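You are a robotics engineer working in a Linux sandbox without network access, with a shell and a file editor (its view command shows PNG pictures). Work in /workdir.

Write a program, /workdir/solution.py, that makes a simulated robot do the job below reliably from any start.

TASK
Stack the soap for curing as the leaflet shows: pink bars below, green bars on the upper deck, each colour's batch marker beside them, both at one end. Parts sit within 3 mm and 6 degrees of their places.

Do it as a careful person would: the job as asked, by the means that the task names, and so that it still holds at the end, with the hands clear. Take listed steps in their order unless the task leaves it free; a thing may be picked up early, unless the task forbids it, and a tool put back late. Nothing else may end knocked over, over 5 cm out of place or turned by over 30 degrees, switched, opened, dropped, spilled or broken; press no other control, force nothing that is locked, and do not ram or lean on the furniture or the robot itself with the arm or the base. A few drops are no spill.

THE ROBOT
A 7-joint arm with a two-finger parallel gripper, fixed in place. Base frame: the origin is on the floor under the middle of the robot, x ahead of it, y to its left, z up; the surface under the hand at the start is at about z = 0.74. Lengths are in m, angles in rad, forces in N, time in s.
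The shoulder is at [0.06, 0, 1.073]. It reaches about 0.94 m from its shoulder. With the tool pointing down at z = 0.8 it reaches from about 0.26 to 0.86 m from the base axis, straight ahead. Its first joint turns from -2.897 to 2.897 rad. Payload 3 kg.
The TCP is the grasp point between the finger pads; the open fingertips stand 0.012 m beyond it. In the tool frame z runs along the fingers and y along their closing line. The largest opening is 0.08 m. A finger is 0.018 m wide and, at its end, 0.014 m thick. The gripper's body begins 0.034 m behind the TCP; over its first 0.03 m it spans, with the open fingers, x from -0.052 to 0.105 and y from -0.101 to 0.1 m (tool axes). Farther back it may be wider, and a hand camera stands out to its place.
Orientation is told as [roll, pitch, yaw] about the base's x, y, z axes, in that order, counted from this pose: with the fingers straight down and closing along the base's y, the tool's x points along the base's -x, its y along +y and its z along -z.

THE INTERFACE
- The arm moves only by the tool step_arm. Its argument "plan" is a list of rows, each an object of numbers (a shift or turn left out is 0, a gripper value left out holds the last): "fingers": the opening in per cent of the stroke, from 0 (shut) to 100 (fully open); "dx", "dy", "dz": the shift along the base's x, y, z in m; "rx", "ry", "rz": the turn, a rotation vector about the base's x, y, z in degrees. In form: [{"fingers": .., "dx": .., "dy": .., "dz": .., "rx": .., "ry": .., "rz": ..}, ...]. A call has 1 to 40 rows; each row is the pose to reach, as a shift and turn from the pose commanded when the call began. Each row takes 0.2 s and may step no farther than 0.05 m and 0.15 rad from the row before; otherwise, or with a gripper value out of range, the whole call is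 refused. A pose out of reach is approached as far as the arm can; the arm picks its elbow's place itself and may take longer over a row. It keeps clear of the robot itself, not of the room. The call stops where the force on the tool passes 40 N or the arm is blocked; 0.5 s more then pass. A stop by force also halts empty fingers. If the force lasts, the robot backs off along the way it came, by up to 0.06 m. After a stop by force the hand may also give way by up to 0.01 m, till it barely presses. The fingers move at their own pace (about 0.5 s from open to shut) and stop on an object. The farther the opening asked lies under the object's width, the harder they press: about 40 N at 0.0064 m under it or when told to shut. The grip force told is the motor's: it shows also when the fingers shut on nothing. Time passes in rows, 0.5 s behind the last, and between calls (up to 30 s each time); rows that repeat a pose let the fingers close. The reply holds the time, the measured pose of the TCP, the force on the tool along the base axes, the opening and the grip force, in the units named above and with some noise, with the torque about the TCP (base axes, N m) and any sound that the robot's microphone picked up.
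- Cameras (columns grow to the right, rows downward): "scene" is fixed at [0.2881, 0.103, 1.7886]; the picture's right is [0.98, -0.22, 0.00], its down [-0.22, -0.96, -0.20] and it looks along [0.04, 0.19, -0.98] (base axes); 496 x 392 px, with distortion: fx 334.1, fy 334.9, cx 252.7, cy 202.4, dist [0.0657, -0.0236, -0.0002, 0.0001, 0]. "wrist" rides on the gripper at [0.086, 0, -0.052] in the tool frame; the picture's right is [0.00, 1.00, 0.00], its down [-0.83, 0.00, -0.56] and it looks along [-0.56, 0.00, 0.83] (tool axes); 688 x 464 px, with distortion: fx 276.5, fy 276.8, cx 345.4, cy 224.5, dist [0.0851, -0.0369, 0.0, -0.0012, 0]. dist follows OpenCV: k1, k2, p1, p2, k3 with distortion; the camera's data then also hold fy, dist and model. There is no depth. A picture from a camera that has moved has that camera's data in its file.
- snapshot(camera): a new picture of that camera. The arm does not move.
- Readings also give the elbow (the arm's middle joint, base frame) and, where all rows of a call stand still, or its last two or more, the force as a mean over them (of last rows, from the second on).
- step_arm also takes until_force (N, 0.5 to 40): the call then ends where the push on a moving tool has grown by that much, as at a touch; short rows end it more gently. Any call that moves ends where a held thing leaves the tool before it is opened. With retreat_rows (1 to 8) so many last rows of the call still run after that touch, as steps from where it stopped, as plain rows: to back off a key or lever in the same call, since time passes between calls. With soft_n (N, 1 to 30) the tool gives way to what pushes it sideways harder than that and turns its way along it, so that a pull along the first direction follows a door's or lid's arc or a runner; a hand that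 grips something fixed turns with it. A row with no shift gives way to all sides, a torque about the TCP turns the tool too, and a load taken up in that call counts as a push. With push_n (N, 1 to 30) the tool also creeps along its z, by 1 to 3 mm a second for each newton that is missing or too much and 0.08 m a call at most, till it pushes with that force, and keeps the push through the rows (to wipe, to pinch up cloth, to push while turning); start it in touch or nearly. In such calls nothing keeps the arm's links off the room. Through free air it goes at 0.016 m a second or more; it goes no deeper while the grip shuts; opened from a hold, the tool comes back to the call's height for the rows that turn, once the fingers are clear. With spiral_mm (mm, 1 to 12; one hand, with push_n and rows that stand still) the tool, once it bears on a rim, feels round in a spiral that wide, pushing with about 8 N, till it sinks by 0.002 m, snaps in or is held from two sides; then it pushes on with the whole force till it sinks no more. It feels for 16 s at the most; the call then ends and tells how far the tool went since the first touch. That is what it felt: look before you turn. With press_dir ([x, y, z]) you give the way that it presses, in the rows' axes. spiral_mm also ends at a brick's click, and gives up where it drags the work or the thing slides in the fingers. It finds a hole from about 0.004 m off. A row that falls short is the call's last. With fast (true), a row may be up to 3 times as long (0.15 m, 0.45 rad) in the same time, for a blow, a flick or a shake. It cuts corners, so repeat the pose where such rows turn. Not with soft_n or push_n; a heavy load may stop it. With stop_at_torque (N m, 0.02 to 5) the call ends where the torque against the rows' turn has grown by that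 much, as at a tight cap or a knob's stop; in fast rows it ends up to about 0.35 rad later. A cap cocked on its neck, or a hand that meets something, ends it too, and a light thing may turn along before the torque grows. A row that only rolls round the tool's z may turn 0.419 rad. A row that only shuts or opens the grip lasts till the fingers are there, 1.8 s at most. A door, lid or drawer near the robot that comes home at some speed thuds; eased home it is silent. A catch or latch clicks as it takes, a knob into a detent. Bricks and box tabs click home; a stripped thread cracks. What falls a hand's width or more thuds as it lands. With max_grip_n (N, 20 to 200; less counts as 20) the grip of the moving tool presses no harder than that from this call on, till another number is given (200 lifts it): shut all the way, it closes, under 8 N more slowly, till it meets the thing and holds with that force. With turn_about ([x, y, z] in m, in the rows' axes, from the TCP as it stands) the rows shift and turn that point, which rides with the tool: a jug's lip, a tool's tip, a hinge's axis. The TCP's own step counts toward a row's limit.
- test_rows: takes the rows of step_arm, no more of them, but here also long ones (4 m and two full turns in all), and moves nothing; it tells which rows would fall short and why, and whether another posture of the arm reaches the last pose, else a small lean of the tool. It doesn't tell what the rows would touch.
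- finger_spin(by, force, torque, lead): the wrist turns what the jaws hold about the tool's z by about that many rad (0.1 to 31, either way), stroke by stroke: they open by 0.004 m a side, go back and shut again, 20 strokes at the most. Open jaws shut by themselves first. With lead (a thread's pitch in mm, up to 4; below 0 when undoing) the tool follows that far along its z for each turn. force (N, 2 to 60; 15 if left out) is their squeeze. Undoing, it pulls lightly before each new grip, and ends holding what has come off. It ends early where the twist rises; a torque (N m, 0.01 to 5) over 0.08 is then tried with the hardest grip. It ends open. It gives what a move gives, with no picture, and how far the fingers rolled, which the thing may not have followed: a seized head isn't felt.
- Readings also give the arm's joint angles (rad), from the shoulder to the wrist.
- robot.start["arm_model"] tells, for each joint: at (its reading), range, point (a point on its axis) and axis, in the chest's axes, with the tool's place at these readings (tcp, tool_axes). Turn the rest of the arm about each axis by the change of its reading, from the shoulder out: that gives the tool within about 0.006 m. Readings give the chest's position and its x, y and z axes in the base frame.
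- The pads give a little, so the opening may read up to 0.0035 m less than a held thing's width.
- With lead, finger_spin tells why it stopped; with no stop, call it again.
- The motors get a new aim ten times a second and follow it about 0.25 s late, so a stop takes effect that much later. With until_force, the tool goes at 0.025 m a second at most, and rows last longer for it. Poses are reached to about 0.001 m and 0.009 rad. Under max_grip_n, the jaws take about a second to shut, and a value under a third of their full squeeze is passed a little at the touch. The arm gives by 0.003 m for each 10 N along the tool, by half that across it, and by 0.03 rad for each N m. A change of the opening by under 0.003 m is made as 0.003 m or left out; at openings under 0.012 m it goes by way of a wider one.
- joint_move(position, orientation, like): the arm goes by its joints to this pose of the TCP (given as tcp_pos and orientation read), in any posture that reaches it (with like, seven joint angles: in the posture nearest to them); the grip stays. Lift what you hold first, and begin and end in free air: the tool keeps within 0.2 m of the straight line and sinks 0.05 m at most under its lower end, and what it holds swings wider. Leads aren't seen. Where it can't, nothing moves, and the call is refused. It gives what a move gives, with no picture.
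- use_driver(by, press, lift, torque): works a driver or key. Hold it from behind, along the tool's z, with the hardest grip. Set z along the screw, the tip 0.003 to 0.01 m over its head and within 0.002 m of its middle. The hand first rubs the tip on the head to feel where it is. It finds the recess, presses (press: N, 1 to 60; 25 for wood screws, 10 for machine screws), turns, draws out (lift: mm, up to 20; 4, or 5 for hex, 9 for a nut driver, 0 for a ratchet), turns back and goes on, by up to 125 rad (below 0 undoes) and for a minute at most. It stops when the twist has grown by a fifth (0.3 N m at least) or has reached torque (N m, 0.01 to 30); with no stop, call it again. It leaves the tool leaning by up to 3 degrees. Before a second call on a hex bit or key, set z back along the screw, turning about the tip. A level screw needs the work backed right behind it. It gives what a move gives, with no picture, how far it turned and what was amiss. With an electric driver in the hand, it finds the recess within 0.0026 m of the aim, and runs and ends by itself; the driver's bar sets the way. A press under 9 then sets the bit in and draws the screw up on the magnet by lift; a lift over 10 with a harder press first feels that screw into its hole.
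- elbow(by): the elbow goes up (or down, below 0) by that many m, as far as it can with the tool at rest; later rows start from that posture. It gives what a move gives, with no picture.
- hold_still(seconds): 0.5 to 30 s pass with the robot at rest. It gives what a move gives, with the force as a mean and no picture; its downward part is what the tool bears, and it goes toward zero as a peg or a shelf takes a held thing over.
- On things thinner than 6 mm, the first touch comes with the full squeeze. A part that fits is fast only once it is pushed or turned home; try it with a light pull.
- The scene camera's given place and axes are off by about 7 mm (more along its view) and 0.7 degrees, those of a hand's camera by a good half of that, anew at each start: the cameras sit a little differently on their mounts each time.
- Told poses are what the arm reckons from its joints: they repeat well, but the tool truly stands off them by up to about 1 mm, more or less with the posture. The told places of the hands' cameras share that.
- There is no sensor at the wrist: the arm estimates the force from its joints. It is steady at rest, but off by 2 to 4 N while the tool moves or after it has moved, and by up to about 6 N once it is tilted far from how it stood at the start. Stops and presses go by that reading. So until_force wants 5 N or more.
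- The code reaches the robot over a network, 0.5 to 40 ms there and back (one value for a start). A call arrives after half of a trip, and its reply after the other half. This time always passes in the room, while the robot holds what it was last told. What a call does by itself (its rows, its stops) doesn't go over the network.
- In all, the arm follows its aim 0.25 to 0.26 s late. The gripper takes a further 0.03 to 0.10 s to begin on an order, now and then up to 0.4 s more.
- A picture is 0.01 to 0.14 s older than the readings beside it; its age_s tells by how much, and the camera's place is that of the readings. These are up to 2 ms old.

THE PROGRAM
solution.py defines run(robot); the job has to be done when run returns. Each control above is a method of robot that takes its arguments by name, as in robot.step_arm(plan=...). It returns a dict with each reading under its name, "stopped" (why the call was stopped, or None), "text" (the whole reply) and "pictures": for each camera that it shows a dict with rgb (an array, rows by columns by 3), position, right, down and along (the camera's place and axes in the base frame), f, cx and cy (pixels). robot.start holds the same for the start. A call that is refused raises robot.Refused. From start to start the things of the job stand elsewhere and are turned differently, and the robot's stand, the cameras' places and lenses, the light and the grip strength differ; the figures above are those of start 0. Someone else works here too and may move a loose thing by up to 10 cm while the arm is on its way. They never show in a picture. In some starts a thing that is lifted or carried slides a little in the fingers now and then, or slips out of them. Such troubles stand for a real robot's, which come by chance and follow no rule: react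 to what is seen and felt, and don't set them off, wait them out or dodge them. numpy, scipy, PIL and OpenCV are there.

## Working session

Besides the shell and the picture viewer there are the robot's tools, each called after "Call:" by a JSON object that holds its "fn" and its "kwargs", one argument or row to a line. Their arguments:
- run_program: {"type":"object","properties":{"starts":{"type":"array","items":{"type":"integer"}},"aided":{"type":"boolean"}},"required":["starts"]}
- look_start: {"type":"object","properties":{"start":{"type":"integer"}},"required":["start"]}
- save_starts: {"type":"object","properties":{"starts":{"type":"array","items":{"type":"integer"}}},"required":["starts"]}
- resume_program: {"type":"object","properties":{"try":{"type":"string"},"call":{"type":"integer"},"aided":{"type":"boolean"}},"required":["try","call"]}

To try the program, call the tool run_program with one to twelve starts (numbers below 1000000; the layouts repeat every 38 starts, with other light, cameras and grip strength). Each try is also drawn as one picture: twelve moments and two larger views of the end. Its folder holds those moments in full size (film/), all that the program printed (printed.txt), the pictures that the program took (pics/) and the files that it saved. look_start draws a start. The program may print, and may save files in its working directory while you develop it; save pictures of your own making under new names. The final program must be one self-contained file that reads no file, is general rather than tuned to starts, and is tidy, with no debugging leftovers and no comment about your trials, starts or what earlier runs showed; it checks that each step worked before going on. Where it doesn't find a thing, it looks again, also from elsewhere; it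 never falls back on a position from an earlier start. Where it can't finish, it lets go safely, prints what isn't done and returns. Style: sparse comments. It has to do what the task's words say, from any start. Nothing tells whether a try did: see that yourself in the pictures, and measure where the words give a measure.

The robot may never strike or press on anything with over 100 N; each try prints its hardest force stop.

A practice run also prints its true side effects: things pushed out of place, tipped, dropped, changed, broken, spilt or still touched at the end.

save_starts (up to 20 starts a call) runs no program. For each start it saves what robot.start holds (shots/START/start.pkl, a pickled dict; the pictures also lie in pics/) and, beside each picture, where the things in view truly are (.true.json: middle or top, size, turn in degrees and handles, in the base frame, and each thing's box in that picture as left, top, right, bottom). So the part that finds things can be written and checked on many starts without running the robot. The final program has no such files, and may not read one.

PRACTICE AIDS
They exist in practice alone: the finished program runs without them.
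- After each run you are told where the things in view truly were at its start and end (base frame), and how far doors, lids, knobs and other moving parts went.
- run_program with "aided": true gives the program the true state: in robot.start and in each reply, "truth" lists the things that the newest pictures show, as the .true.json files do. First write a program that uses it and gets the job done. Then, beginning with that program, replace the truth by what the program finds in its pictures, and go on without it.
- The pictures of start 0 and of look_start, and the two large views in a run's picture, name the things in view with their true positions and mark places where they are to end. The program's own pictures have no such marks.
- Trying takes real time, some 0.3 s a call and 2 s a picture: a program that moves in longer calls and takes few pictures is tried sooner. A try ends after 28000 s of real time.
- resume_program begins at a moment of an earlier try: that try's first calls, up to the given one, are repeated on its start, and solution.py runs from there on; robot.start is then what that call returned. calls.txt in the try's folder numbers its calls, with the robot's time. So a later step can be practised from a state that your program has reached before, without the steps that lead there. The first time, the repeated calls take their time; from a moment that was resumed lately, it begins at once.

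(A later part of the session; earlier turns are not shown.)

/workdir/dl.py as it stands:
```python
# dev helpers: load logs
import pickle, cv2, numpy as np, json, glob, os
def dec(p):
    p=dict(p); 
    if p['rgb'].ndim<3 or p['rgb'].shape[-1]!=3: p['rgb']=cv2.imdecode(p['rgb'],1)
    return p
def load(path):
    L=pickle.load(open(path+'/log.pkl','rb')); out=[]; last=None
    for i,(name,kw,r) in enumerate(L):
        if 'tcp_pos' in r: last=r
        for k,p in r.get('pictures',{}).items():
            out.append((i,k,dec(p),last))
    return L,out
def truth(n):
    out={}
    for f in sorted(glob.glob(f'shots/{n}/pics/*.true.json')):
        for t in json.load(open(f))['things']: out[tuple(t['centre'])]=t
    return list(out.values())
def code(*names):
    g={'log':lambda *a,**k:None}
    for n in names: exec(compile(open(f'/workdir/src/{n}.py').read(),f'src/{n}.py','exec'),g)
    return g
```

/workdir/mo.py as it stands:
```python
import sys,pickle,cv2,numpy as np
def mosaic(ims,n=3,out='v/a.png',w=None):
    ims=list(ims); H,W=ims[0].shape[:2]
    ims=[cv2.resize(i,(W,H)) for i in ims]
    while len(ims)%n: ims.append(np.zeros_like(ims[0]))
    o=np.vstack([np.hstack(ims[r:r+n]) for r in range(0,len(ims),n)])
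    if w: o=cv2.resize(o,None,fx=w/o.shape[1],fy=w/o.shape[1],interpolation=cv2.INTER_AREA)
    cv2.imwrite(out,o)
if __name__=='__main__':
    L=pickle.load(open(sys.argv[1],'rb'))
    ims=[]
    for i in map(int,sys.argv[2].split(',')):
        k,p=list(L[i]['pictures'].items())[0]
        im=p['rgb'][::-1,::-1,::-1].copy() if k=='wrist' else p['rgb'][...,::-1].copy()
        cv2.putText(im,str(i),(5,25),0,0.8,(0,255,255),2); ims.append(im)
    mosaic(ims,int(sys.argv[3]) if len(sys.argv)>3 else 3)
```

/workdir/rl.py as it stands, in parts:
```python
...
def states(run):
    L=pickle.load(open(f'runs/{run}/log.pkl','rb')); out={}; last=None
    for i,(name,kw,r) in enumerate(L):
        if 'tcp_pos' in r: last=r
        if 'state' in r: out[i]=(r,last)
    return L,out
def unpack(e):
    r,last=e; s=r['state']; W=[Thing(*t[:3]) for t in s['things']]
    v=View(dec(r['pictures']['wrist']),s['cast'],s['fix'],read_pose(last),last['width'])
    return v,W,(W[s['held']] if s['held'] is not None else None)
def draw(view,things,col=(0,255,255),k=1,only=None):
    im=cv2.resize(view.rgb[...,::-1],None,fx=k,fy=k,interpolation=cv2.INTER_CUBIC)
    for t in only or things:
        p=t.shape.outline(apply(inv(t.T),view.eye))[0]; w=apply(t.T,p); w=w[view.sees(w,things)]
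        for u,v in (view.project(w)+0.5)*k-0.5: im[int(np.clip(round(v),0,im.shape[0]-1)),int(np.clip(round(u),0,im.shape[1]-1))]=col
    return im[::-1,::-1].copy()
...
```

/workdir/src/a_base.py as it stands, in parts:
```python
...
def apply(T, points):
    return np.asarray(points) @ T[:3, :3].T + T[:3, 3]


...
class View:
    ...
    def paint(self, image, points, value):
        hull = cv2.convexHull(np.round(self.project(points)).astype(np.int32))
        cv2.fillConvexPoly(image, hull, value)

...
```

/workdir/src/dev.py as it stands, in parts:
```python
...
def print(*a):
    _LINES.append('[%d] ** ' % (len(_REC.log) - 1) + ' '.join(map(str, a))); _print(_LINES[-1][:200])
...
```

```bash
cd /workdir; python - <<'E'
import pickle,numpy as np
out=pickle.load(open('/tmp/q.pkl','rb'))
last=None
for o in out:
    if o[4] and o[2]=='step_arm':
        if last!=o[0]: print(o[0],o[1],np.round(o[3],2),o[4][48:170])
        last=o[0]
print()
last=None
for o in out:
    q=o[3]
    if o[2]=='step_arm' and (abs(q[4])>1.0 or q[6]<-3.45 or q[6]>1.95):
        if last!=(o[0],o[1]//15): print(o[0],o[1],np.round(q,2),np.round(o[5],2),np.round(np.degrees(o[6])))
        last=(o[0],o[1]//15)
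Q=np.array([o[3] for o in out if o[2]=='step_arm'])
print((Q[:,5]<0).mean(),(Q[:,5]<-0.2).mean(), len({o[0] for o in out if o[3][5]<-0.2}), len({o[0] for o in out if o[3][5]<0}))
E
```

```text
020_start86 321 [-2.86 -1.22  1.58  1.37  1.24  1.62 -1.16] row 15 (row 15: joint 1 at its end (1 is at the shoulder); short by 0.012 m and 0.14 rad)
024_start163 24 [-0.6   0.51  2.6   2.68 -0.3   0.93  2.07] row 13 (row 13: the arm would meet the robot's body; short by 0.028 m and 0.087 rad)
032_start22 335 [ 1.57  0.7  -0.02  1.67  2.86 -0.57 -2.22] row 6 (row 6: joint 5, 6 at its end (1 is at the shoulder); short by 0.021 m and 0.017 rad)
033_start22 8 [ 1.58  0.69 -0.02  1.69  2.85 -0.57 -2.21] row 6 (row 6: joint 5, 6 at its end (1 is at the shoulder); short by 0.028 m and 0.017 rad)
034_start22 8 [ 1.57  0.7  -0.02  1.68  2.87 -0.58 -2.22] row 6 (row 6: joint 5, 6 at its end (1 is at the shoulder); short by 0.029 m and 0.017 rad)
037_start22 8 [ 1.57  0.7  -0.02  1.69  2.85 -0.57 -2.21] row 5 (row 5: joint 5, 6 at its end (1 is at the shoulder); short by 0.011 m and 0.017 rad)
038_start60 411 [-0.78 -0.58  2.07  2.47 -0.17  1.1  -0.7 ] row 18 (row 18: the arm would meet the robot's body; short by 0.005 m and 0.122 rad)
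041_start386 150 [ 1.19  0.52 -0.    2.57  0.01 -0.57 -0.  ] row 3 (row 3: joint 6 at its end (1 is at the shoulder); short by 0.005 m and 0.017 rad)
041_start389 159 [ 2.07  0.54 -0.24  2.4   1.   -0.38 -3.34] row 5 (row 5: the arm would meet the robot's body; short by 0.019 m and 0.0 rad)

020_start117 82 [ 1.21  0.52  0.07  1.77 -0.05  0.86  2.08] [0.25 0.63 0.91] [ -0.   0. -44.]
020_start117 185 [ 0.88  0.33 -0.21  2.44  1.39  1.43  0.36] [0.26 0.39 0.89] [  1.  75. -43.]
020_start117 385 [-0.35  0.46  0.67  2.   -0.39  0.81 -3.56] [0.64 0.17 0.91] [   0.    0. -125.]
020_start123 318 [ 1.29 -0.32  0.02  2.9   0.01  0.56 -3.53] [0.15 0.33 0.91] [  0.   0. -84.]
020_start123 343 [1.14 0.09 0.13 2.72 1.83 0.92 0.37] [0.08 0.42 0.87] [  1.  60. -44.]
020_start123 345 [1.19 0.32 0.07 2.64 1.93 0.96 0.2 ] [0.08 0.42 0.81] [ -1.  60. -46.]
020_start124 71 [ 0.31  0.22  0.2   2.24 -0.07  0.69  2.07] [0.53 0.26 0.91] [ -0.  -0. -87.]
020_start130 141 [ 0.98  0.97 -1.12  2.5   2.56  0.64 -1.77] [ 0.5 -0.2  0.8] [ -1. -41. -23.]
020_start130 150 [ 0.96  0.93 -1.09  2.51  2.6   0.62 -1.79] [ 0.49 -0.2   0.8 ] [  0. -41. -25.]
020_start130 169 [ 1.18  0.96 -1.46  2.    1.17  1.41  0.63] [0.63 0.01 0.94] [ -0.  12. -78.]
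020_start130 180 [ 0.97  0.86 -1.25  2.45  1.53  0.69 -0.99] [ 0.5  -0.21  0.84] [  0. -14. -26.]
020_start130 195 [ 0.88  0.87 -1.1   2.44  1.79  0.6  -1.19] [ 0.5  -0.21  0.8 ] [  0. -19. -25.]
020_start130 210 [ 0.9   0.83 -1.12  2.46  1.78  0.57 -1.2 ] [ 0.49 -0.2   0.81] [  0. -19. -25.]
020_start130 226 [ 0.84  0.85 -1.11  2.34  1.45  0.66 -0.9 ] [ 0.53 -0.2   0.82] [  0. -12. -26.]
020_start130 240 [ 0.94  0.97 -1.08  2.42  2.6   0.58 -1.73] [ 0.52 -0.2   0.8 ] [  1. -42. -27.]
020_start130 255 [ 0.89  0.81 -1.07  2.38  2.24  0.42 -1.54] [ 0.53 -0.2   0.83] [ -0. -35. -27.]
020_start130 274 [ 0.94  0.74 -1.18  2.48  1.62  0.52 -1.09] [ 0.49 -0.2   0.84] [ -1. -19. -26.]
020_start130 291 [ 1.54  0.95 -1.47  1.73  1.02  1.6   0.29] [0.59 0.29 1.01] [ -0.  12. -23.]
020_start130 324 [ 1.26 -0.77 -1.72  2.38 -1.02  0.94 -2.88] [ 0.5  -0.21  0.89] [  0.   0. 179.]
020_start130 348 [ 1.89 -0.59 -2.47  2.46 -1.07  0.4   0.28] [ 0.46 -0.17  0.75] [ 0. -0.  5.]
020_start130 364 [ 1.63 -0.75 -2.33  2.3  -1.14  0.58 -1.44] [ 0.47 -0.26  0.76] [-0.  0. 94.]
020_start82 120 [ 1.08  1.04  0.28  1.17 -1.1   0.6  -2.28] [0.34 0.79 0.86] [  19.   33. -110.]
020_start86 245 [-0.04  0.3  -0.16  1.99  0.06  0.85  1.96] [ 0.65 -0.12  0.95] [  -0.   -0. -126.]
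020_start86 255 [-0.42  0.28 -0.15  2.15  1.06  1.01  0.9 ] [ 0.58 -0.21  0.94] [  -0.   45. -126.]
020_start86 316 [-2.17 -0.82  1.86  1.9   1.02  1.3   0.68] [ 0.66 -0.03  0.94] [  0.  12. -79.]
020_start86 330 [-1.48 -1.43  1.46  2.38  1.4   1.55  0.84] [0.52 0.07 0.92] [  0.   0. -90.]
020_start86 345 [-2.11 -1.19  1.61  1.87  1.33  1.6   0.58] [ 0.66 -0.03  0.94] [  0.  12. -80.]
020_start86 360 [-2.41 -1.19  1.54  1.89  1.32  1.54 -2.05] [ 0.62 -0.24  0.98] [ 0. -8. 52.]
020_start86 376 [-2.86 -1.22  1.57  1.36  1.24  1.63 -1.15] [ 0.66 -0.38  1.03] [ 0. -1.  3.]
020_start86 390 [-2.85 -1.21  1.57  1.37  1.24  1.63 -1.15] [ 0.66 -0.38  1.03] [-0. -1.  3.]
020_start86 406 [-1.76 -1.31  1.44  1.62  1.33  1.89  0.16] [0.63 0.25 1.01] [ -0.  12. -25.]
021_start86 70 [-0.45  0.74 -0.13  1.96  1.    1.63  0.34] [ 0.52 -0.1   0.81] [ -0.  75. -90.]
021_start86 76 [ 0.3   0.18 -0.35  2.48  2.01  0.09 -2.02] [ 0.52 -0.1   0.87] [  0. -30.  -0.]
023_start130 64 [ 1.94  0.53 -1.75  2.63  1.24  0.88 -1.99] [0.48 0.09 0.92] [  0. -20.  70.]
023_start130 76 [ 0.3   0.53 -0.55  2.33  2.07  0.16 -1.74] [ 0.5  -0.21  0.8 ] [  0. -25. -24.]
024_start153 25 [ 0.11  0.28 -0.14  2.15  0.06  0.72 -3.64] [ 0.63 -0.01  0.91] [   0.    0. -155.]
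024_start154 141 [ 0.09  0.21  0.16  2.25 -0.05  0.68 -3.63] [0.58 0.13 0.91] [   0.    0. -136.]
024_start154 347 [-0.5   0.38  0.78  2.14 -0.39  0.75 -3.64] [0.61 0.15 0.91] [   0.    0. -121.]
024_start156 23 [ 1.05  0.16 -0.07  2.22 -0.13  0.94 -3.63] [0.36 0.41 0.93] [  0. -12. -91.]
024_start156 190 [-0.16  0.32  0.21  2.86  1.01 -0.08 -0.89] [ 0.35 -0.05  0.75] [ 0.  0. -4.]
024_start156 289 [-0.15  0.36  0.36  2.53 -1.47  0.16  1.57] [0.47 0.17 0.8 ] [ -0. -15.   3.]
024_start157 27 [ 1.09  0.28 -0.2   2.52 -1.13  0.21  1.87] [0.33 0.38 0.82] [ -0. -20.   7.]
024_start158 153 [ 1.06  1.04  0.31  1.18 -1.13  0.62 -2.27] [0.33 0.79 0.86] [  19.   33. -110.]
024_start163 24 [-0.6   0.51  2.6   2.68 -0.3   0.93  2.07] [-0.1   0.34  1.01] [-0.  1. 10.]
030_start190 128 [ 1.4   0.21 -0.06  2.64 -1.11  0.14  1.65] [0.1  0.42 0.82] [  0. -15.  45.]
030_start271 35 [ 0.82  0.55 -0.1   2.09 -0.6   0.55  1.97] [0.51 0.37 0.8 ] [  0. -20. -41.]
030_start277 21 [ 1.81  0.84 -0.09  0.88 -0.32  1.4   2.01] [-0.02  0.77  1.06] [ 10. -19. -14.]
030_start308 23 [ 0.41  1.02  0.02  1.07 -0.19  1.13  2.07] [0.76 0.29 0.84] [  0. -10. -89.]
030_start308 137 [-1.32  0.49  0.66  1.96 -0.4   0.83 -3.56] [ 0.53 -0.4   0.91] [  0.   0. 178.]
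030_start308 216 [-0.05  0.33  0.14  2.84  1.16 -0.05 -0.99] [ 0.35 -0.05  0.75] [-0.  0. -5.]
030_start308 317 [ 0.44  0.33 -0.2   2.58 -1.17 -0.02  1.37] [0.47 0.17 0.8 ] [  0. -15.   3.]
030_start308 344 [ 0.14  0.08  0.32  2.44 -0.05  0.62  1.99] [0.49 0.22 0.91] [  0.  -0. -86.]
030_start308 357 [-0.21  0.36  0.43  2.53 -1.48  0.18  1.57] [0.46 0.17 0.8 ] [ -0. -15.   4.]
030_start350 135 [ 2.24  0.33 -0.76  2.19  0.35  0.73  2.07] [0.11 0.55 0.91] [  0.   0. -47.]
031_start164 213 [-0.14  0.32  0.36  2.12 -0.16  0.74 -3.64] [0.62 0.12 0.91] [  -0.   -0. -133.]
031_start164 909 [ 0.29  0.05 -0.22  2.82  1.82  1.15  0.29] [0.41 0.17 0.89] [  -1.   70. -107.]
031_start164 915 [ 0.26  0.43 -0.19  2.69  1.93  1.28  0.05] [0.41 0.17 0.79] [   1.   70. -106.]
031_start164 1012 [ 0.31  0.16  0.56  2.37 -0.14  0.64 -3.64] [0.38 0.39 0.91] [  0.   0. -96.]
031_start164 1026 [ 1.24  0.42  0.17  2.07 -1.01  1.28 -0.63] [0.29 0.48 0.89] [ -0.  54. 153.]
031_start164 1339 [ 0.67  0.6   0.41  1.63 -0.19  0.78 -3.5 ] [0.43 0.62 0.96] [ -0.  12. -95.]
031_start165 49 [ 0.38  0.76 -0.08  1.42  0.07  0.96 -3.64] [0.75 0.23 0.89] [   0.    0. -135.]
031_start165 220 [ 1.53  0.11 -0.02  2.39  0.01  0.64 -3.46] [0.09 0.5  0.91] [ -0.   0. -75.]
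031_start165 257 [ 0.74  0.26  0.78  2.35 -0.32  0.63 -3.64] [0.08 0.51 0.89] [  0.  -0. -51.]
031_start165 270 [ 1.32  0.49  0.29  2.44 -1.99  0.79 -0.37] [0.09 0.47 0.76] [   0.   45. -141.]
031_start165 389 [ 0.24  0.4  -0.5   2.51  1.35  1.35  0.25] [0.45 0.05 0.83] [ -0.  64. -94.]
031_start165 390 [ 0.25  0.25 -0.53  2.56  1.28  1.32  0.35] [0.45 0.05 0.87] [ -0.  64. -94.]
031_start165 411 [ 0.61  0.18 -0.29  2.27 -0.07  0.87 -3.64] [0.54 0.14 0.91] [   0.  -12. -130.]
031_start165 424 [ 0.53  0.43 -0.39  2.44  1.03  0.7  -2.23] [0.47 0.08 0.77] [ 13. -21.  80.]
031_start165 437 [-0.05  0.31  0.25  2.19 -0.13  0.65 -3.64] [0.61 0.11 0.89] [   0.    0. -135.]
031_start165 458 [-0.04  0.31  0.24  2.19 -0.12  0.65 -3.65] [0.61 0.11 0.89] [   0.    0. -135.]
031_start165 468 [ 0.09  0.52  0.15  1.96 -0.34  1.08 -3.47] [0.59 0.09 0.84] [   0.  -25. -135.]
031_start165 496 [ 0.24  0.29 -0.06  2.21  0.03  0.64 -3.62] [0.6  0.1  0.89] [   0.    0. -144.]
031_start165 510 [ 0.35  0.68 -0.15  1.94 -0.1   0.93 -3.48] [0.58 0.08 0.76] [   0.  -25. -144.]
031_start165 606 [ 0.02  0.38  0.24  2.09 -0.14  0.69 -3.59] [0.63 0.15 0.89] [   0.    0. -134.]
031_start165 632 [-0.04  0.59  0.31  1.75 -0.23  0.84 -3.56] [0.71 0.15 0.89] [  -0.    0. -135.]
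031_start165 648 [ 0.19  0.35 -0.46  2.67  1.54  1.38  0.15] [0.42 0.07 0.83] [   1.   70. -103.]
031_start165 661 [ 0.39  0.27 -0.26  2.61 -2.31  0.08 -0.47] [0.41 0.08 0.79] [  0.  20. 166.]
031_start165 692 [ 0.49 -0.07  0.26  2.88 -1.03  0.28 -0.54] [0.3  0.25 0.85] [-11.  14. 129.]
031_start165 727 [ 1.1   0.09 -0.22  2.74  1.26  0.25 -2.01] [0.33 0.27 0.83] [ -1. -19.  96.]
031_start165 762 [ 0.11  0.33 -0.38  2.67  1.52  1.35  0.16] [0.42 0.07 0.83] [   0.   70. -103.]
031_start165 766 [ 0.09  0.44 -0.36  2.63  1.56  1.37  0.1 ] [0.42 0.07 0.8 ] [   0.   70. -103.]
031_start165 780 [ 2.28 -0.2  -2.23  2.71  1.13  0.38 -2.39] [0.44 0.05 0.82] [  0. -30.  77.]
031_start165 821 [-0.06 -0.19  0.39  2.75  0.13  0.57  2.03] [0.43 0.12 0.91] [   0.   -0. -104.]
031_start165 902 [ 0.16 -0.35  0.17  2.73  0.08  0.76  2.08] [0.42 0.12 0.97] [  -0.   -0. -104.]
031_start165 942 [ 0.32  0.28 -0.04  2.19  0.02  0.68 -3.64] [0.6  0.16 0.9 ] [   0.    0. -136.]
031_start165 952 [ 0.49  0.32 -0.16  2.39  1.54  0.22 -1.93] [0.56 0.12 0.83] [ -1. -26.  45.]
031_start165 997 [ 0.35  0.45 -0.46  2.35  1.27  1.24  0.37] [0.5  0.08 0.82] [ -0.  55. -85.]
031_start165 1005 [ 0.22  0.32 -0.5   2.68  1.52  1.38  0.18] [0.42 0.06 0.84] [   0.   70. -103.]
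031_start165 1059 [ 0.39  0.41  0.03  1.97 -0.02  0.75 -3.58] [0.62 0.25 0.9 ] [   0.    0. -131.]
031_start165 1090 [ 0.48  0.4  -0.09  2.21  1.18  0.49  1.15] [0.58 0.23 0.85] [  -0.   30. -103.]
031_start165 1095 [ 0.3   0.46 -0.24  2.1   1.05  0.71  1.03] [0.64 0.08 0.85] [  -0.   30. -103.]
031_start165 1170 [0.27 0.13 0.07 2.21 0.   0.8  2.02] [0.57 0.18 0.96] [  0.   1. -97.]
031_start165 1204 [ 0.34  0.13 -0.01  2.21  0.01  0.8   2.02] [0.57 0.18 0.96] [  0.   0. -97.]
031_start165 1238 [-0.19  0.33  0.38  2.18 -0.2   0.66 -3.56] [0.61 0.11 0.89] [   0.    0. -137.]
031_start165 1256 [ 0.44  0.56 -0.3   2.22  1.83  1.25  0.44] [0.58 0.23 0.83] [   0.   70. -101.]
031_start165 1260 [ 0.42  0.67 -0.27  2.16  1.87  1.27  0.38] [0.58 0.23 0.79] [   0.   70. -101.]
031_start165 1292 [ 0.6   0.22 -0.13  2.01  0.05  0.91  2.07] [0.59 0.27 0.99] [  0.   1. -94.]
031_start166 305 [ 1.65  0.49 -0.58  2.    0.38  0.76  1.96] [0.34 0.54 0.89] [  0.  -0. -64.]
031_start166 441 [ 1.07  0.3  -0.02  2.2   0.01  0.64 -3.63] [0.34 0.48 0.89] [ -0.   0. -93.]
031_start166 495 [ 1.75  0.42 -0.64  2.12  0.39  0.71  1.97] [0.31 0.52 0.89] [  0.   0. -64.]
031_start166 532 [ 1.12  0.41 -0.04  2.02  0.03  0.71 -3.48] [0.34 0.53 0.89] [  -0.    0. -100.]
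031_start166 574 [ 1.36  0.44 -0.28  2.    0.18  0.73 -3.62] [0.34 0.54 0.89] [ -0.  -0. -97.]
031_start166 757 [ 1.13  0.24 -0.08  2.2   0.03  0.7   2.06] [0.34 0.48 0.91] [ -0.   0. -59.]
031_start166 1237 [ 0.72  0.13  0.23  2.75  1.02  0.02 -1.18] [0.35 0.29 0.84] [  0. -15.  63.]
031_start166 1247 [ 1.36  0.52 -0.29  2.46 -1.17  1.24 -0.23] [0.38 0.22 0.81] [ -0.  75. 135.]
031_start166 1261 [ 1.13  0.34  0.01  2.52 -1.09  1.37 -0.26] [0.34 0.22 0.85] [ -1.  71. 131.]
031_start166 1303 [ 2.12 -0.26 -2.13  2.81 -0.39 -0.13 -3.46] [0.48 0.08 0.86] [   0.   24. -142.]
031_start166 1316 [ 0.19  0.47  0.17  2.43  1.65  0.01 -1.98] [0.49 0.09 0.76] [  0. -15.  38.]
031_start166 1331 [-0.48  0.34  0.56  2.1  -0.24  0.74 -3.57] [0.64 0.04 0.92] [   0.    2. -142.]
031_start166 1342 [-0.37  0.47  0.48  1.99 -0.45  0.99 -3.53] [0.62 0.02 0.87] [  -0.  -15. -136.]
031_start167 22 [ 1.11  1.25  0.56  0.83 -0.51  1.02 -3.46] [0.21 0.81 0.84] [ -0.  10. -75.]
031_start167 48 [ 1.05  0.37 -0.1   1.95  0.05  0.83  2.06] [0.42 0.5  0.93] [  0.  -0. -65.]
031_start167 84 [ 0.28  0.48  0.65  1.91 -0.36  0.88 -3.57] [0.46 0.48 0.93] [ -0.   0. -92.]
031_start167 424 [ 0.74  0.12 -0.19  2.58 -2.06 -0.05 -1.13] [0.36 0.28 0.86] [   0.   24. -145.]
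031_start167 551 [ 0.46  0.12  0.21  2.6  -2.02 -0.02 -1.23] [0.32 0.32 0.86] [   0.   24. -135.]
031_start167 744 [ 0.11  0.19  0.67  2.7  -1.35  0.13  1.34] [0.28 0.34 0.83] [ -0. -15.  43.]
031_start167 751 [0.06 0.36 0.26 2.64 1.83 1.18 0.13] [0.38 0.28 0.84] [  0.  75. -90.]
031_start167 770 [ 0.36  0.23  0.46  2.35 -1.09  0.12  1.05] [0.4  0.46 0.93] [  0. -30.  45.]
031_start167 825 [ 0.83  0.14 -0.11  2.58 -1.71  0.01 -1.37] [0.33 0.35 0.86] [   0.   24. -142.]
031_start167 840 [ 0.51  0.16 -0.    2.54 -2.08 -0.07 -1.2 ] [0.38 0.28 0.86] [   0.   24. -142.]
031_start167 881 [ 0.56  0.16 -0.06  2.52 -2.14 -0.09 -1.16] [0.38 0.28 0.86] [   0.   24. -141.]
031_start167 886 [ 0.65  0.32 -0.21  2.38  1.04  1.02  0.5 ] [0.41 0.28 0.83] [ -0.  45. -51.]
031_start170 53 [-0.38  0.34 -0.01  2.06  0.    0.75 -3.5 ] [ 0.61 -0.22  0.91] [  0.  -0. 178.]
031_start170 71 [ 0.38  0.29 -0.3   2.48 -0.44  0.44  2.07] [0.52 0.01 0.82] [  0. -16. -90.]
031_start170 106 [-0.03  0.23 -0.07  2.5  -0.89  0.41  2.  ] [ 0.53 -0.05  0.84] [  0. -21. -73.]
031_start170 122 [ 0.58  0.37 -0.12  2.02  0.07  0.75  1.99] [0.6  0.27 0.91] [  0.   0. -90.]
031_start170 214 [-0.71  0.2  -0.14  2.27  0.04  0.68 -3.64] [ 0.41 -0.4   0.91] [  0.   0. 158.]
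031_start171 82 [ 0.7   0.42  0.92  2.16 -0.48  0.78 -3.46] [0.04 0.56 0.91] [  0.   0. -51.]
031_start171 313 [ 0.05  0.34  0.23  1.98 -0.24  1.02 -3.65] [0.62 0.13 0.93] [   0.  -12. -127.]
031_start171 417 [ 1.46  0.39 -0.28  2.    0.15  0.78  1.95] [0.28 0.57 0.91] [  0.   0. -49.]
031_start171 450 [-0.13  0.4   0.39  1.9  -0.33  1.06 -3.64] [0.64 0.11 0.93] [   0.  -12. -127.]
031_start171 467 [ 0.49  0.23 -0.04  2.22  0.01  0.69  2.03] [0.55 0.23 0.91] [  0.  -0. -91.]
031_start171 531 [-0.39  0.19  0.55  2.31 -0.16  0.67 -3.63] [0.58 0.08 0.91] [   0.   -0. -136.]
031_start171 549 [ 0.66  0.23  0.8   2.32 -0.26  0.68 -3.56] [0.11 0.52 0.91] [  0.   0. -61.]
031_start191 53 [ 0.96  0.96  0.35  1.12 -0.32  1.12 -3.57] [0.36 0.71 0.89] [  0.   0. -81.]
031_start191 109 [ 0.76  0.83  0.5   1.44 -0.43  0.99 -3.51] [0.36 0.65 0.87] [ -0.  -0. -81.]
031_start191 228 [ 1.6   1.15 -0.61  1.02  0.18  1.28  1.99] [0.35 0.68 0.84] [ -0. -25. -45.]
031_start191 257 [ 0.96  0.64  0.34  1.59 -0.36  1.14 -3.59] [0.29 0.62 0.91] [  0. -12. -72.]
031_start191 334 [ 1.22  0.84 -0.02  1.28  0.02  1.02  1.99] [0.33 0.7  0.89] [  0.   0. -46.]
031_start191 375 [ 1.44  0.73 -0.39  1.54  0.32  0.94  2.04] [0.37 0.64 0.89] [  0.  -0. -63.]
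031_start191 478 [ 0.99  0.67  0.22  1.59 -0.17  0.91  2.07] [0.33 0.64 0.89] [ -0.   0. -46.]
031_start191 585 [ 0.94  1.05  0.42  0.74 -0.29  1.2  -3.51] [0.41 0.75 0.99] [  0.  12. -90.]
031_start191 612 [ 1.    1.03  0.26  0.74 -0.14  1.19 -3.55] [0.41 0.75 0.99] [ -0.  12. -91.]
031_start191 632 [-0.11  0.8   0.08  1.57  1.    1.49  0.73] [0.68 0.14 0.88] [  1.  67. -72.]
031_start191 655 [ 0.59  0.33 -0.24  1.8   0.09  1.03  2.07] [0.65 0.23 1.01] [  -0.    0. -101.]
031_start191 752 [-0.28  0.52  0.57  1.96 -0.39  0.77 -3.53] [0.65 0.16 0.89] [  -0.    0. -129.]
031_start191 777 [-0.23  0.43  0.39  2.04 -0.25  0.73 -3.61] [0.65 0.09 0.89] [   0.   -0. -135.]
031_start191 786 [-0.04  0.62  0.26  1.8  -0.42  1.16 -3.47] [0.63 0.07 0.84] [  -0.  -25. -135.]
031_start191 815 [-0.34  0.41  0.6   2.13 -0.35  0.7  -3.57] [0.61 0.14 0.89] [   0.   -0. -127.]
031_start191 871 [ 0.06  1.18 -0.19  1.05  1.27  1.67  0.83] [0.76 0.15 0.83] [ -0.  70. -75.]
031_start191 896 [-0.02  1.09 -0.02  1.12  1.06  1.53  0.86] [0.76 0.15 0.84] [ -0.  65. -75.]
031_start191 900 [-0.03  1.16 -0.    1.08  1.05  1.52  0.85] [0.76 0.16 0.81] [ -0.  65. -75.]
031_start191 1228 [-0.1   0.21  0.3   2.47  1.05  0.17 -1.52] [0.57 0.07 0.87] [  0. -25.  40.]
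031_start191 1231 [-0.16  0.42  0.35  2.33  1.64  0.17 -2.25] [0.57 0.07 0.81] [  0. -30.  44.]
031_start191 1306 [ 0.92  0.04  0.26  2.28 -0.28  0.89  1.97] [0.28 0.46 0.98] [  0. -12. -35.]
031_start194 23 [ 0.44  1.02 -0.03  1.08 -0.15  1.12  2.07] [0.76 0.28 0.84] [  0. -10. -91.]
031_start194 53 [-0.41  0.31 -0.05  2.33  1.03  0.37  1.4 ] [ 0.54 -0.25  0.86] [  -0.   24. -161.]
031_start194 148 [ 0.47  0.8  -0.08  1.35  0.06  0.99  1.96] [0.74 0.29 0.89] [  0.   0. -91.]
031_start194 173 [ 0.47  0.8  -0.08  1.35  0.07  1.    1.96] [0.74 0.29 0.89] [  0.  -0. -91.]
031_start194 236 [ 0.32  0.82  0.13  1.33 -0.11  1.    2.06] [0.74 0.3  0.89] [  0.   0. -92.]
031_start194 278 [ 0.39  0.81  0.04  1.33 -0.03  1.    2.04] [0.74 0.3  0.89] [  0.   0. -92.]
031_start194 318 [ 1.33  0.88 -0.88  1.79  0.32  1.01  1.95] [0.6  0.28 0.84] [  0. -25. -91.]
031_start194 348 [ 0.53  0.24  0.06  2.25 -0.02  0.65  2.07] [0.51 0.3  0.9 ] [ -0.   0. -84.]
031_start194 410 [ 0.53  0.24  0.06  2.26 -0.02  0.65  2.07] [0.51 0.3  0.9 ] [ -0.  -0. -84.]
031_start194 612 [-0.06  0.33  0.15  2.83  1.18 -0.05 -1.02] [ 0.35 -0.05  0.75] [ 0. -0. -5.]
032_start21 25 [ 0.98  0.92  0.04  1.27 -0.04  0.95  2.02] [0.46 0.64 0.84] [ -0.   0. -56.]
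032_start22 23 [ 1.35  0.66  0.14  1.59 -0.11  0.89  1.99] [0.13 0.69 0.89] [  0.   0. -27.]
032_start22 155 [ 1.06  0.71  0.48  2.05 -0.63  0.53 -3.46] [0.05 0.57 0.76] [ -0.   0. -47.]
032_start22 334 [ 1.23  0.41  0.4   2.31  2.21 -0.41 -1.56] [0.14 0.42 0.83] [  0. -15.  49.]
032_start22 399 [ 0.91  0.36  0.27  2.3  -1.62  0.23  1.83] [0.22 0.52 0.85] [ -0. -30.  50.]
032_start23 126 [ 0.34  0.32 -0.23  2.58 -1.29 -0.03  1.46] [0.47 0.12 0.8 ] [  0. -15.  -1.]
032_start23 281 [-0.48  0.09  0.69  2.75 -1.02  0.13  1.21] [0.44 0.15 0.85] [  0. -15.  -0.]
032_start23 285 [-0.43  0.23  0.6   2.66 -1.41  0.17  1.53] [0.44 0.14 0.82] [  0. -15.  -0.]
032_start24 98 [ 0.03  0.23  0.25  2.22 -0.09  0.69 -3.62] [0.59 0.15 0.91] [   0.    0. -133.]
032_start24 133 [-0.12  0.24  0.4   2.22 -0.15  0.69 -3.6 ] [0.59 0.15 0.91] [   0.    0. -132.]
032_start24 356 [ 1.29  0.65  0.02  1.57 -0.01  0.92  2.07] [0.24 0.68 0.9 ] [ -0.   0. -43.]
032_start24 378 [ 0.28  1.18 -0.4   1.03  1.04  1.88  0.59] [0.68 0.19 0.82] [ -0.  60. -46.]
032_start24 408 [ 0.52  0.2  -0.26  2.28 -1.46  0.02 -1.57] [0.6  0.22 0.95] [   0.   38. -171.]
032_start24 423 [-0.5   0.6   0.76  2.8  -1.   -0.45 -0.44] [0.34 0.3  0.85] [ -0. -45.  90.]
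032_start26 110 [-1.2  -0.57  1.84  2.89  1.44  0.56 -0.71] [0.34 0.07 0.8 ] [-0.  0. -1.]
032_start26 215 [-0.71  0.33  0.25  1.73 -0.09  1.09 -3.65] [ 0.63 -0.3   1.03] [  -0.   -0. -176.]
032_start27 145 [ 0.34  1.25 -0.12  0.84  1.09  0.69  1.48] [0.88 0.29 0.84] [  11.   44. -104.]
032_start27 314 [ 0.42  0.2  -0.22  1.92  0.06  1.02  1.96] [0.65 0.13 1.03] [   0.    0. -102.]
032_start27 315 [ 0.43  0.43 -0.26  1.99  0.16  0.74  1.99] [0.66 0.11 0.89] [   0.   -0. -109.]
032_start27 330 [-0.02  0.62 -0.04  2.06  1.39  0.79  0.65] [0.64 0.05 0.78] [   0.   45. -109.]
032_start27 345 [ 0.39  0.55  0.76  2.49 -1.95  1.28 -0.4 ] [0.35 0.38 0.81] [   0.   60. -180.]
032_start28 121 [ 1.28  0.39 -0.39  2.65 -1.14 -0.58  0.37] [0.21 0.41 0.83] [  0. -30. 100.]
032_start28 319 [ 1.76  0.69 -0.61  2.12 -1.37 -0.09  1.98] [0.24 0.56 0.79] [ -0. -30.  43.]
032_start28 331 [ 0.07  0.43  1.23  2.48 -1.67  1.03 -0.76] [0.27 0.45 0.89] [   0.   45. -169.]
032_start28 345 [ 0.09  0.43  0.16  2.17  1.2   0.76 -2.34] [0.59 0.22 0.85] [  0. -45.  90.]
032_start28 360 [ 0.1   0.43  0.4   2.25  1.65  0.01 -2.  ] [0.57 0.21 0.84] [  0. -30.  45.]
032_start30 22 [ 1.41  0.42  0.26  1.94 -0.14  0.8  -3.52] [0.01 0.62 0.91] [ -0.   0. -58.]
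033_start22 7 [ 1.15  0.42  0.5   2.33  2.12 -0.44 -1.47] [0.14 0.42 0.83] [  0. -15.  49.]
033_start22 15 [-0.15  0.56  0.55  1.84  2.86 -0.57 -3.48] [0.56 0.17 0.88] [ -1. -16.  49.]
033_start22 30 [-0.21  0.5   0.61  1.87  2.88 -0.57 -3.49] [0.56 0.17 0.91] [ -2. -18.  49.]
033_start22 45 [ 0.4   0.34  0.16  2.33  2.51 -0.31 -2.01] [0.44 0.15 0.83] [  0. -15.  -0.]
033_start22 60 [ 0.11  0.07  0.37  2.27  2.87 -0.57 -2.44] [0.44 0.15 0.96] [  1. -16.  -1.]
033_start22 75 [ 0.08  0.06  0.41  2.26  2.88 -0.58 -2.45] [0.44 0.15 0.96] [  1. -16.  -1.]
033_start22 90 [ 0.08  0.06  0.41  2.26  2.88 -0.58 -2.45] [0.44 0.15 0.96] [  1. -16.  -1.]
033_start22 105 [ 0.08  0.06  0.41  2.26  2.88 -0.58 -2.45] [0.44 0.15 0.96] [  1. -16.  -1.]
033_start22 120 [ 0.08  0.06  0.41  2.26  2.88 -0.58 -2.45] [0.44 0.15 0.96] [  1. -16.  -1.]
033_start22 135 [ 0.08  0.06  0.41  2.26  2.88 -0.58 -2.45] [0.44 0.15 0.96] [  1. -16.  -1.]
034_start22 7 [ 1.12  0.42  0.53  2.33  2.1  -0.45 -1.45] [0.14 0.42 0.83] [  0. -15.  49.]
034_start22 15 [ 2.35 -0.2  -0.95  1.96  2.84 -0.57 -2.42] [0.21 0.49 1.16] [ 25. -36.  39.]
034_start22 30 [ 2.35 -0.21 -0.97  1.97  2.84 -0.57 -2.44] [0.22 0.49 1.15] [ 24. -35.  39.]
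034_start22 46 [ 1.37 -0.15 -0.51  2.3   2.86 -0.57 -2.43] [0.36 0.28 1.03] [  8. -23.  18.]
034_start22 60 [ 1.26 -0.54 -0.48  2.31  2.83 -0.58 -2.39] [0.38 0.24 1.16] [ 30. -33.   2.]
034_start22 75 [ 0.84 -0.04 -0.2   2.7   2.74  0.28 -2.25] [0.39 0.23 0.88] [ 29. -33.   1.]
037_start22 7 [ 1.14  0.44  0.53  2.31  2.12 -0.46 -1.46] [0.13 0.43 0.83] [  0. -15.  49.]
037_start22 20 [ 1.58  0.38 -0.42  2.29 -1.48  0.02  1.83] [0.22 0.53 0.85] [  0. -30.  50.]
038_start58 133 [ 0.58  0.55  0.66  2.28  1.67  0.01 -2.37] [0.27 0.48 0.8 ] [  0. -30. 103.]
038_start58 135 [ 0.62  0.6   0.6   2.22  1.8   0.02 -2.52] [0.27 0.48 0.78] [  0. -30. 103.]
038_start59 22 [ 1.04  0.92 -0.04  1.28  0.04  0.95  1.99] [0.46 0.64 0.84] [  0.   0. -57.]
038_start60 24 [ 1.19  0.69  0.34  1.59 -0.27  0.91  2.07] [0.13 0.69 0.89] [  0.  -0. -26.]
038_start60 134 [ 1.63  0.35  0.23  1.83 -0.22  1.15 -3.62] [-0.08  0.58  0.97] [ -0. -12. -40.]
038_start60 135 [ 1.62  0.41  0.24  1.87 -0.24  1.06 -3.6 ] [-0.08  0.58  0.93] [ -0. -12. -40.]
038_start60 219 [ 1.56  1.14  0.1   1.1  -1.2   1.61 -0.83] [0.22 0.69 0.83] [  0.  70. 165.]
038_start60 225 [ 1.56  1.13  0.09  1.11 -1.19  1.61 -0.84] [0.22 0.69 0.83] [  0.  70. 166.]
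038_start60 386 [ 0.77  0.57  0.54  2.32 -1.15  1.7  -0.16] [0.3  0.29 0.84] [  1.  75. 136.]
038_start60 390 [ 0.91  0.63  0.39  2.29 -1.14  1.62 -0.14] [0.31 0.29 0.8 ] [  1.  75. 135.]
038_start60 407 [-0.81 -0.5   2.05  2.74  1.83  0.3  -1.24] [0.29 0.27 0.81] [ -1. -15.  45.]
038_start60 543 [ 1.41  0.36 -0.25  2.29 -1.52  0.07  1.83] [0.22 0.52 0.85] [  0. -30.  50.]
038_start61 123 [ 0.03  0.32  0.08  2.55 -1.46  0.06  1.59] [0.47 0.12 0.8 ] [  0. -15.  -2.]
038_start64 96 [-1.21 -0.55  1.85  2.89  1.42  0.53 -0.71] [0.34 0.07 0.8 ] [-0.  0. -1.]
038_start65 60 [ 0.9   0.42  0.61  2.03 -0.33  0.8  -3.55] [0.11 0.59 0.92] [ -0.   0. -59.]
038_start65 175 [ 1.54  0.55 -0.32  1.74  0.21  0.88  2.04] [0.27 0.63 0.91] [  0.  -0. -52.]
038_start65 212 [ 2.05  0.28 -0.72  2.23  0.28  0.72  2.06] [0.18 0.53 0.92] [ -0.   0. -53.]
038_start65 236 [ 1.6   0.2  -0.29  2.28  0.09  0.67  2.03] [0.2  0.51 0.91] [  0.   0. -45.]
038_start66 123 [ 0.44  0.43  0.65  2.35 -2.48  0.06  2.03] [0.19 0.45 0.83] [  0. -30.  82.]
038_start66 135 [ 0.05  0.65  0.83  2.4  -2.46  0.02  1.4 ] [0.21 0.41 0.81] [  0. -30. 100.]
038_start66 310 [ 0.55  0.24 -0.22  2.28  0.09  0.63 -3.58] [0.57 0.17 0.89] [   0.   -0. -140.]
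038_start66 321 [ 0.8   0.28 -0.42  2.52  1.04  0.22 -1.3 ] [0.52 0.13 0.83] [  0. -15.  40.]
038_start66 340 [ 0.58  0.09 -0.1   2.39  0.02  0.66 -3.46] [0.5  0.23 0.92] [   0.    0. -135.]
038_start66 418 [ 1.55  0.43 -0.26  1.92  0.15  0.8   2.03] [0.23 0.6  0.91] [  0.   0. -47.]
039_start60 19 [ 0.96  0.55  0.48  2.45  1.25 -0.22 -1.44] [0.2  0.43 0.76] [ -0. -15.  86.]
039_start60 32 [ 0.6   0.   -0.22  2.5  -0.    0.64  1.97] [0.49 0.17 0.92] [  0.  -0. -91.]
040_start383 304 [ 0.2   1.19  0.28  0.94  0.1   0.48 -3.53] [0.88 0.32 0.87] [ -10.   35. -152.]
040_start383 329 [ 0.15  1.18  0.36  0.87 -0.19  0.74 -3.55] [0.87 0.3  0.87] [   0.   24. -137.]
040_start384 23 [ 0.43  1.01 -0.01  1.09 -0.17  1.12  2.08] [0.76 0.28 0.84] [ -0. -10. -90.]
040_start384 189 [-0.12  0.32  0.18  2.86  1.01 -0.07 -0.88] [ 0.35 -0.05  0.75] [ 0.  0. -4.]
040_start384 353 [ 0.33  0.7  -1.23  2.37  1.01  0.79  0.82] [ 0.34 -0.4   0.85] [   0.   -0. -141.]
040_start384 370 [ 0.2   0.33  0.02  2.55 -1.34  0.05  1.49] [0.47 0.17 0.8 ] [ -0. -15.   3.]
040_start385 22 [ 1.34  1.16  0.31  0.85 -0.53  1.25 -3.59] [0.16 0.77 0.84] [  8. -10. -59.]
040_start385 291 [ 0.64  0.27 -0.18  2.16  0.08  0.71 -3.48] [0.57 0.25 0.91] [  -0.   -0. -138.]
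040_start385 367 [ 0.69  0.02 -0.12  2.7  -1.64 -0.02 -1.54] [0.35 0.29 0.88] [   0.   24. -145.]
040_start385 404 [ 0.93  0.02 -0.36  2.7  -1.64 -0.02 -1.54] [0.35 0.29 0.88] [   0.   24. -145.]
040_start385 457 [ 1.95  0.45 -0.56  1.97  0.32  0.81  1.97] [0.15 0.6  0.91] [ -0.   0. -43.]
041_start389 159 [ 2.07  0.54 -0.24  2.4   1.   -0.38 -3.34] [0.07 0.54 0.83] [  -0.   35. -120.]
041_start389 165 [ 2.13  0.48 -0.28  2.35  1.29 -0.34 -3.63] [0.07 0.54 0.86] [  -0.   35. -120.]
041_start389 180 [ 2.15  0.47 -0.3   2.35  1.32 -0.32 -3.66] [0.07 0.54 0.86] [  -0.   35. -120.]
041_start389 195 [ 2.15  0.47 -0.3   2.35  1.32 -0.32 -3.66] [0.07 0.54 0.86] [  -0.   35. -120.]
041_start389 211 [ 2.15  0.47 -0.3   2.35  1.32 -0.32 -3.66] [0.07 0.54 0.86] [  -0.   35. -120.]
041_start389 226 [ 2.15  0.47 -0.3   2.35  1.32 -0.32 -3.66] [0.07 0.54 0.86] [  -0.   35. -120.]
041_start391 24 [ 1.94  1.06 -0.31  1.1  -0.14  0.99  2.06] [-0.02  0.78  0.84] [ 10. -20. -13.]
041_start391 208 [ 0.66  0.22  0.06  2.   -0.01  0.9  -3.55] [0.51 0.39 0.99] [   0.    1. -115.]
041_start391 499 [ 1.16 -0.47  0.39  2.62  0.21  0.97  2.02] [0.06 0.39 1.03] [ -0.   0. -36.]
041_start392 127 [ 0.63  0.44 -0.1   1.9   0.05  0.8  -3.46] [0.6  0.32 0.91] [   0.    0. -133.]
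041_start393 287 [ 0.9   0.39  0.1   2.45 -1.12  0.11  1.35] [0.27 0.44 0.8 ] [  0. -15.  43.]
041_start394 301 [ 0.1   0.15  0.48  2.74 -1.4   0.04  1.27] [0.32 0.29 0.84] [  0. -15.  39.]
041_start394 315 [-0.66  0.45  0.51  2.46  1.24  1.17  0.34] [0.47 0.12 0.85] [  0.  75. -90.]
041_start394 330 [-0.75  0.39  0.85  2.62 -1.63  0.29  1.61] [0.45 0.13 0.81] [  0. -15.   0.]
041_start395 26 [ 1.1   1.4   0.64  0.74 -0.64  0.99 -3.46] [0.21 0.81 0.78] [  0.  10. -74.]
041_start396 126 [ 0.34  1.26  0.08  0.87 -1.41  0.88 -1.1 ] [0.89 0.23 0.84] [-15.  59. 127.]
041_start396 135 [ 0.53  1.14  0.16  1.14 -1.25  1.36 -0.88] [0.74 0.3  0.8 ] [ -0.  60. 121.]
041_start397 102 [ 0.48  0.28  0.13  2.15 -0.05  0.72  2.07] [0.53 0.32 0.91] [ -0.  -0. -82.]
041_start397 357 [-0.13  0.45 -0.31  2.35  1.13  0.25 -1.44] [ 0.5  -0.27  0.8 ] [  0. -15.  -2.]
0.01641955642690847 0.009884409590327983 19 47
```

```bash
cd /workdir; cat src/b_detect.py | sed -n '1,235p' | grep -n "def stray_area" -A22; grep -n "def sure" -A5 src/*.py; grep -n "def filling" -A16 src/*.py; cat rl.py; grep -h "stock deck" runs/0[34]*/log.txt | awk '{print $4,$5}' | sort -t= -k3 -n | head -8
```

```text
221:def stray_area(view, things, spot):
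222-    """How much pink or green that belongs to no known thing shows round a spot."""
223-    area = 0.0
224-    for colour in ("pink", "green"):
225-        known = 1 - view.free
226-        for thing in things:
227-            if thing.colour in (colour, "white"):
228-                for solid in thing.shape.solids:
229-                    view.paint(known, apply(thing.T, solid.swollen), 1)
230-        stray = (view.like[colour] > 0.7) & (known == 0) & (view.smooth.max(-1) > 50)
231-        v, u = np.nonzero(cv2.erode(stray.astype(np.uint8), np.ones((5, 5))))
232-        if len(u):
233-            points = view.on_level(np.c_[u, v], max(spot[2], TABLE + 0.03))
234-            area += ((norm(points - view.eye) / view.f[0]) ** 2)[norm(points - spot) < 0.2].sum()
235-    return area
src/b_detect.py:178:def sure(thing, support):
src/b_detect.py-179-    return support > (0.67 if len(thing.shape.holes) else 0.5)
src/b_detect.py-180-
src/b_detect.py-181-
src/b_detect.py-182-def search(views, wanted, known, table, attempts=range(4)):
src/b_detect.py-183-    """Looks for more things, given as (kind, colour). Returns each one found, with whether it was plain to see.
src/b_fit.py:182:def filling(thing, views, others):
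src/b_fit.py-183-    """How much of a thing shows its colour where it should, and how much of it is in view (1 for a whole view)."""
src/b_fit.py-184-    points = apply(thing.T, thing.shape.body)
src/b_fit.py-185-    values = [view.likeness(thing, view.project(points[view.sees(points, others, thing.entry(view.eye, points - view.eye))]))
src/b_fit.py-186-              for view in views]
src/b_fit.py-187-    values = np.concatenate(values)
src/b_fit.py-188-    return values.sum() / max(len(values), 1), len(values) / len(points)
# replay helpers
import sys,time
from dl import *
globals().update(code('a_base','b_find','b_fit','b_detect','c_arm'))
def states(run):
    L=pickle.load(open(f'runs/{run}/log.pkl','rb')); out={}; last=None
    for i,(name,kw,r) in enumerate(L):
        if 'tcp_pos' in r: last=r
        if 'state' in r: out[i]=(r,last)
    return L,out
def unpack(e):
    r,last=e; s=r['state']; W=[Thing(*t[:3]) for t in s['things']]
    v=View(dec(r['pictures']['wrist']),s['cast'],s['fix'],read_pose(last),last['width'])
    return v,W,(W[s['held']] if s['held'] is not None else None)
def draw(view,things,col=(0,255,255),k=1,only=None):
    im=cv2.resize(view.rgb[...,::-1],None,fx=k,fy=k,interpolation=cv2.INTER_CUBIC)
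    for t in only or things:
        p=t.shape.outline(apply(inv(t.T),view.eye))[0]; w=apply(t.T,p); w=w[view.sees(w,things)]
        for u,v in (view.project(w)+0.5)*k-0.5: im[int(np.clip(round(v),0,im.shape[0]-1)),int(np.clip(round(u),0,im.shape[1]-1))]=col
    return im[::-1,::-1].copy()
if __name__=='__main__':
    from mo import mosaic
    L,S=states(sys.argv[1]); ims=[]
    for i in map(int,sys.argv[2].split(',')):
        v,W,h=unpack(S[i]); im=draw(v,W); cv2.putText(im,str(i),(5,25),0,0.8,(0,255,255),2); ims.append(im)
    mosaic(ims,int(sys.argv[3]) if len(sys.argv)>3 else 2)
sup=0.11 fill=0.32
sup=0.10 fill=0.33
sup=0.12 fill=0.34
sup=0.11 fill=0.40
sup=0.19 fill=0.40
sup=0.16 fill=0.42
sup=0.12 fill=0.44
sup=0.39 fill=0.45
```

```bash
cd /workdir; export OMP_NUM_THREADS=1; cat > t61.py <<'E'
from rl import *
from mo import mosaic
ims=[]
for run,calls in (('041_start391',(57,114)),('041_start395',(32,79))):
    L,S=states(run)
    for i in calls:
        v,W,h=unpack(S[i]); im=draw(v,W)[::-1,::-1].copy()
        for colour in ("pink","green"):
            known = 1 - v.free
            for thing in W:
                if thing.colour in (colour, "white"):
                    for solid in thing.shape.solids: v.paint(known, apply(thing.T, solid.swollen), 1)
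            stray = (v.like[colour] > 0.7) & (known == 0) & (v.smooth.max(-1) > 50)
            e=cv2.erode(stray.astype(np.uint8), np.ones((5, 5)))>0
            print(run,i,colour,e.sum(), v.rgb[e].mean(0) if e.any() else '', v.cast)
            im[e]=(255,0,0)
        ims.append(im[::-1,::-1].copy())
mosaic(ims,2)
E
python t61.py
```

```text
Traceback (most recent call last):
  File "/workdir/t61.py", line 15, in <module>
    print(run,i,colour,e.sum(), v.rgb[e].mean(0) if e.any() else '', v.cast)
                                                                     ^^^^^^
AttributeError: 'View' object has no attribute 'cast'
```

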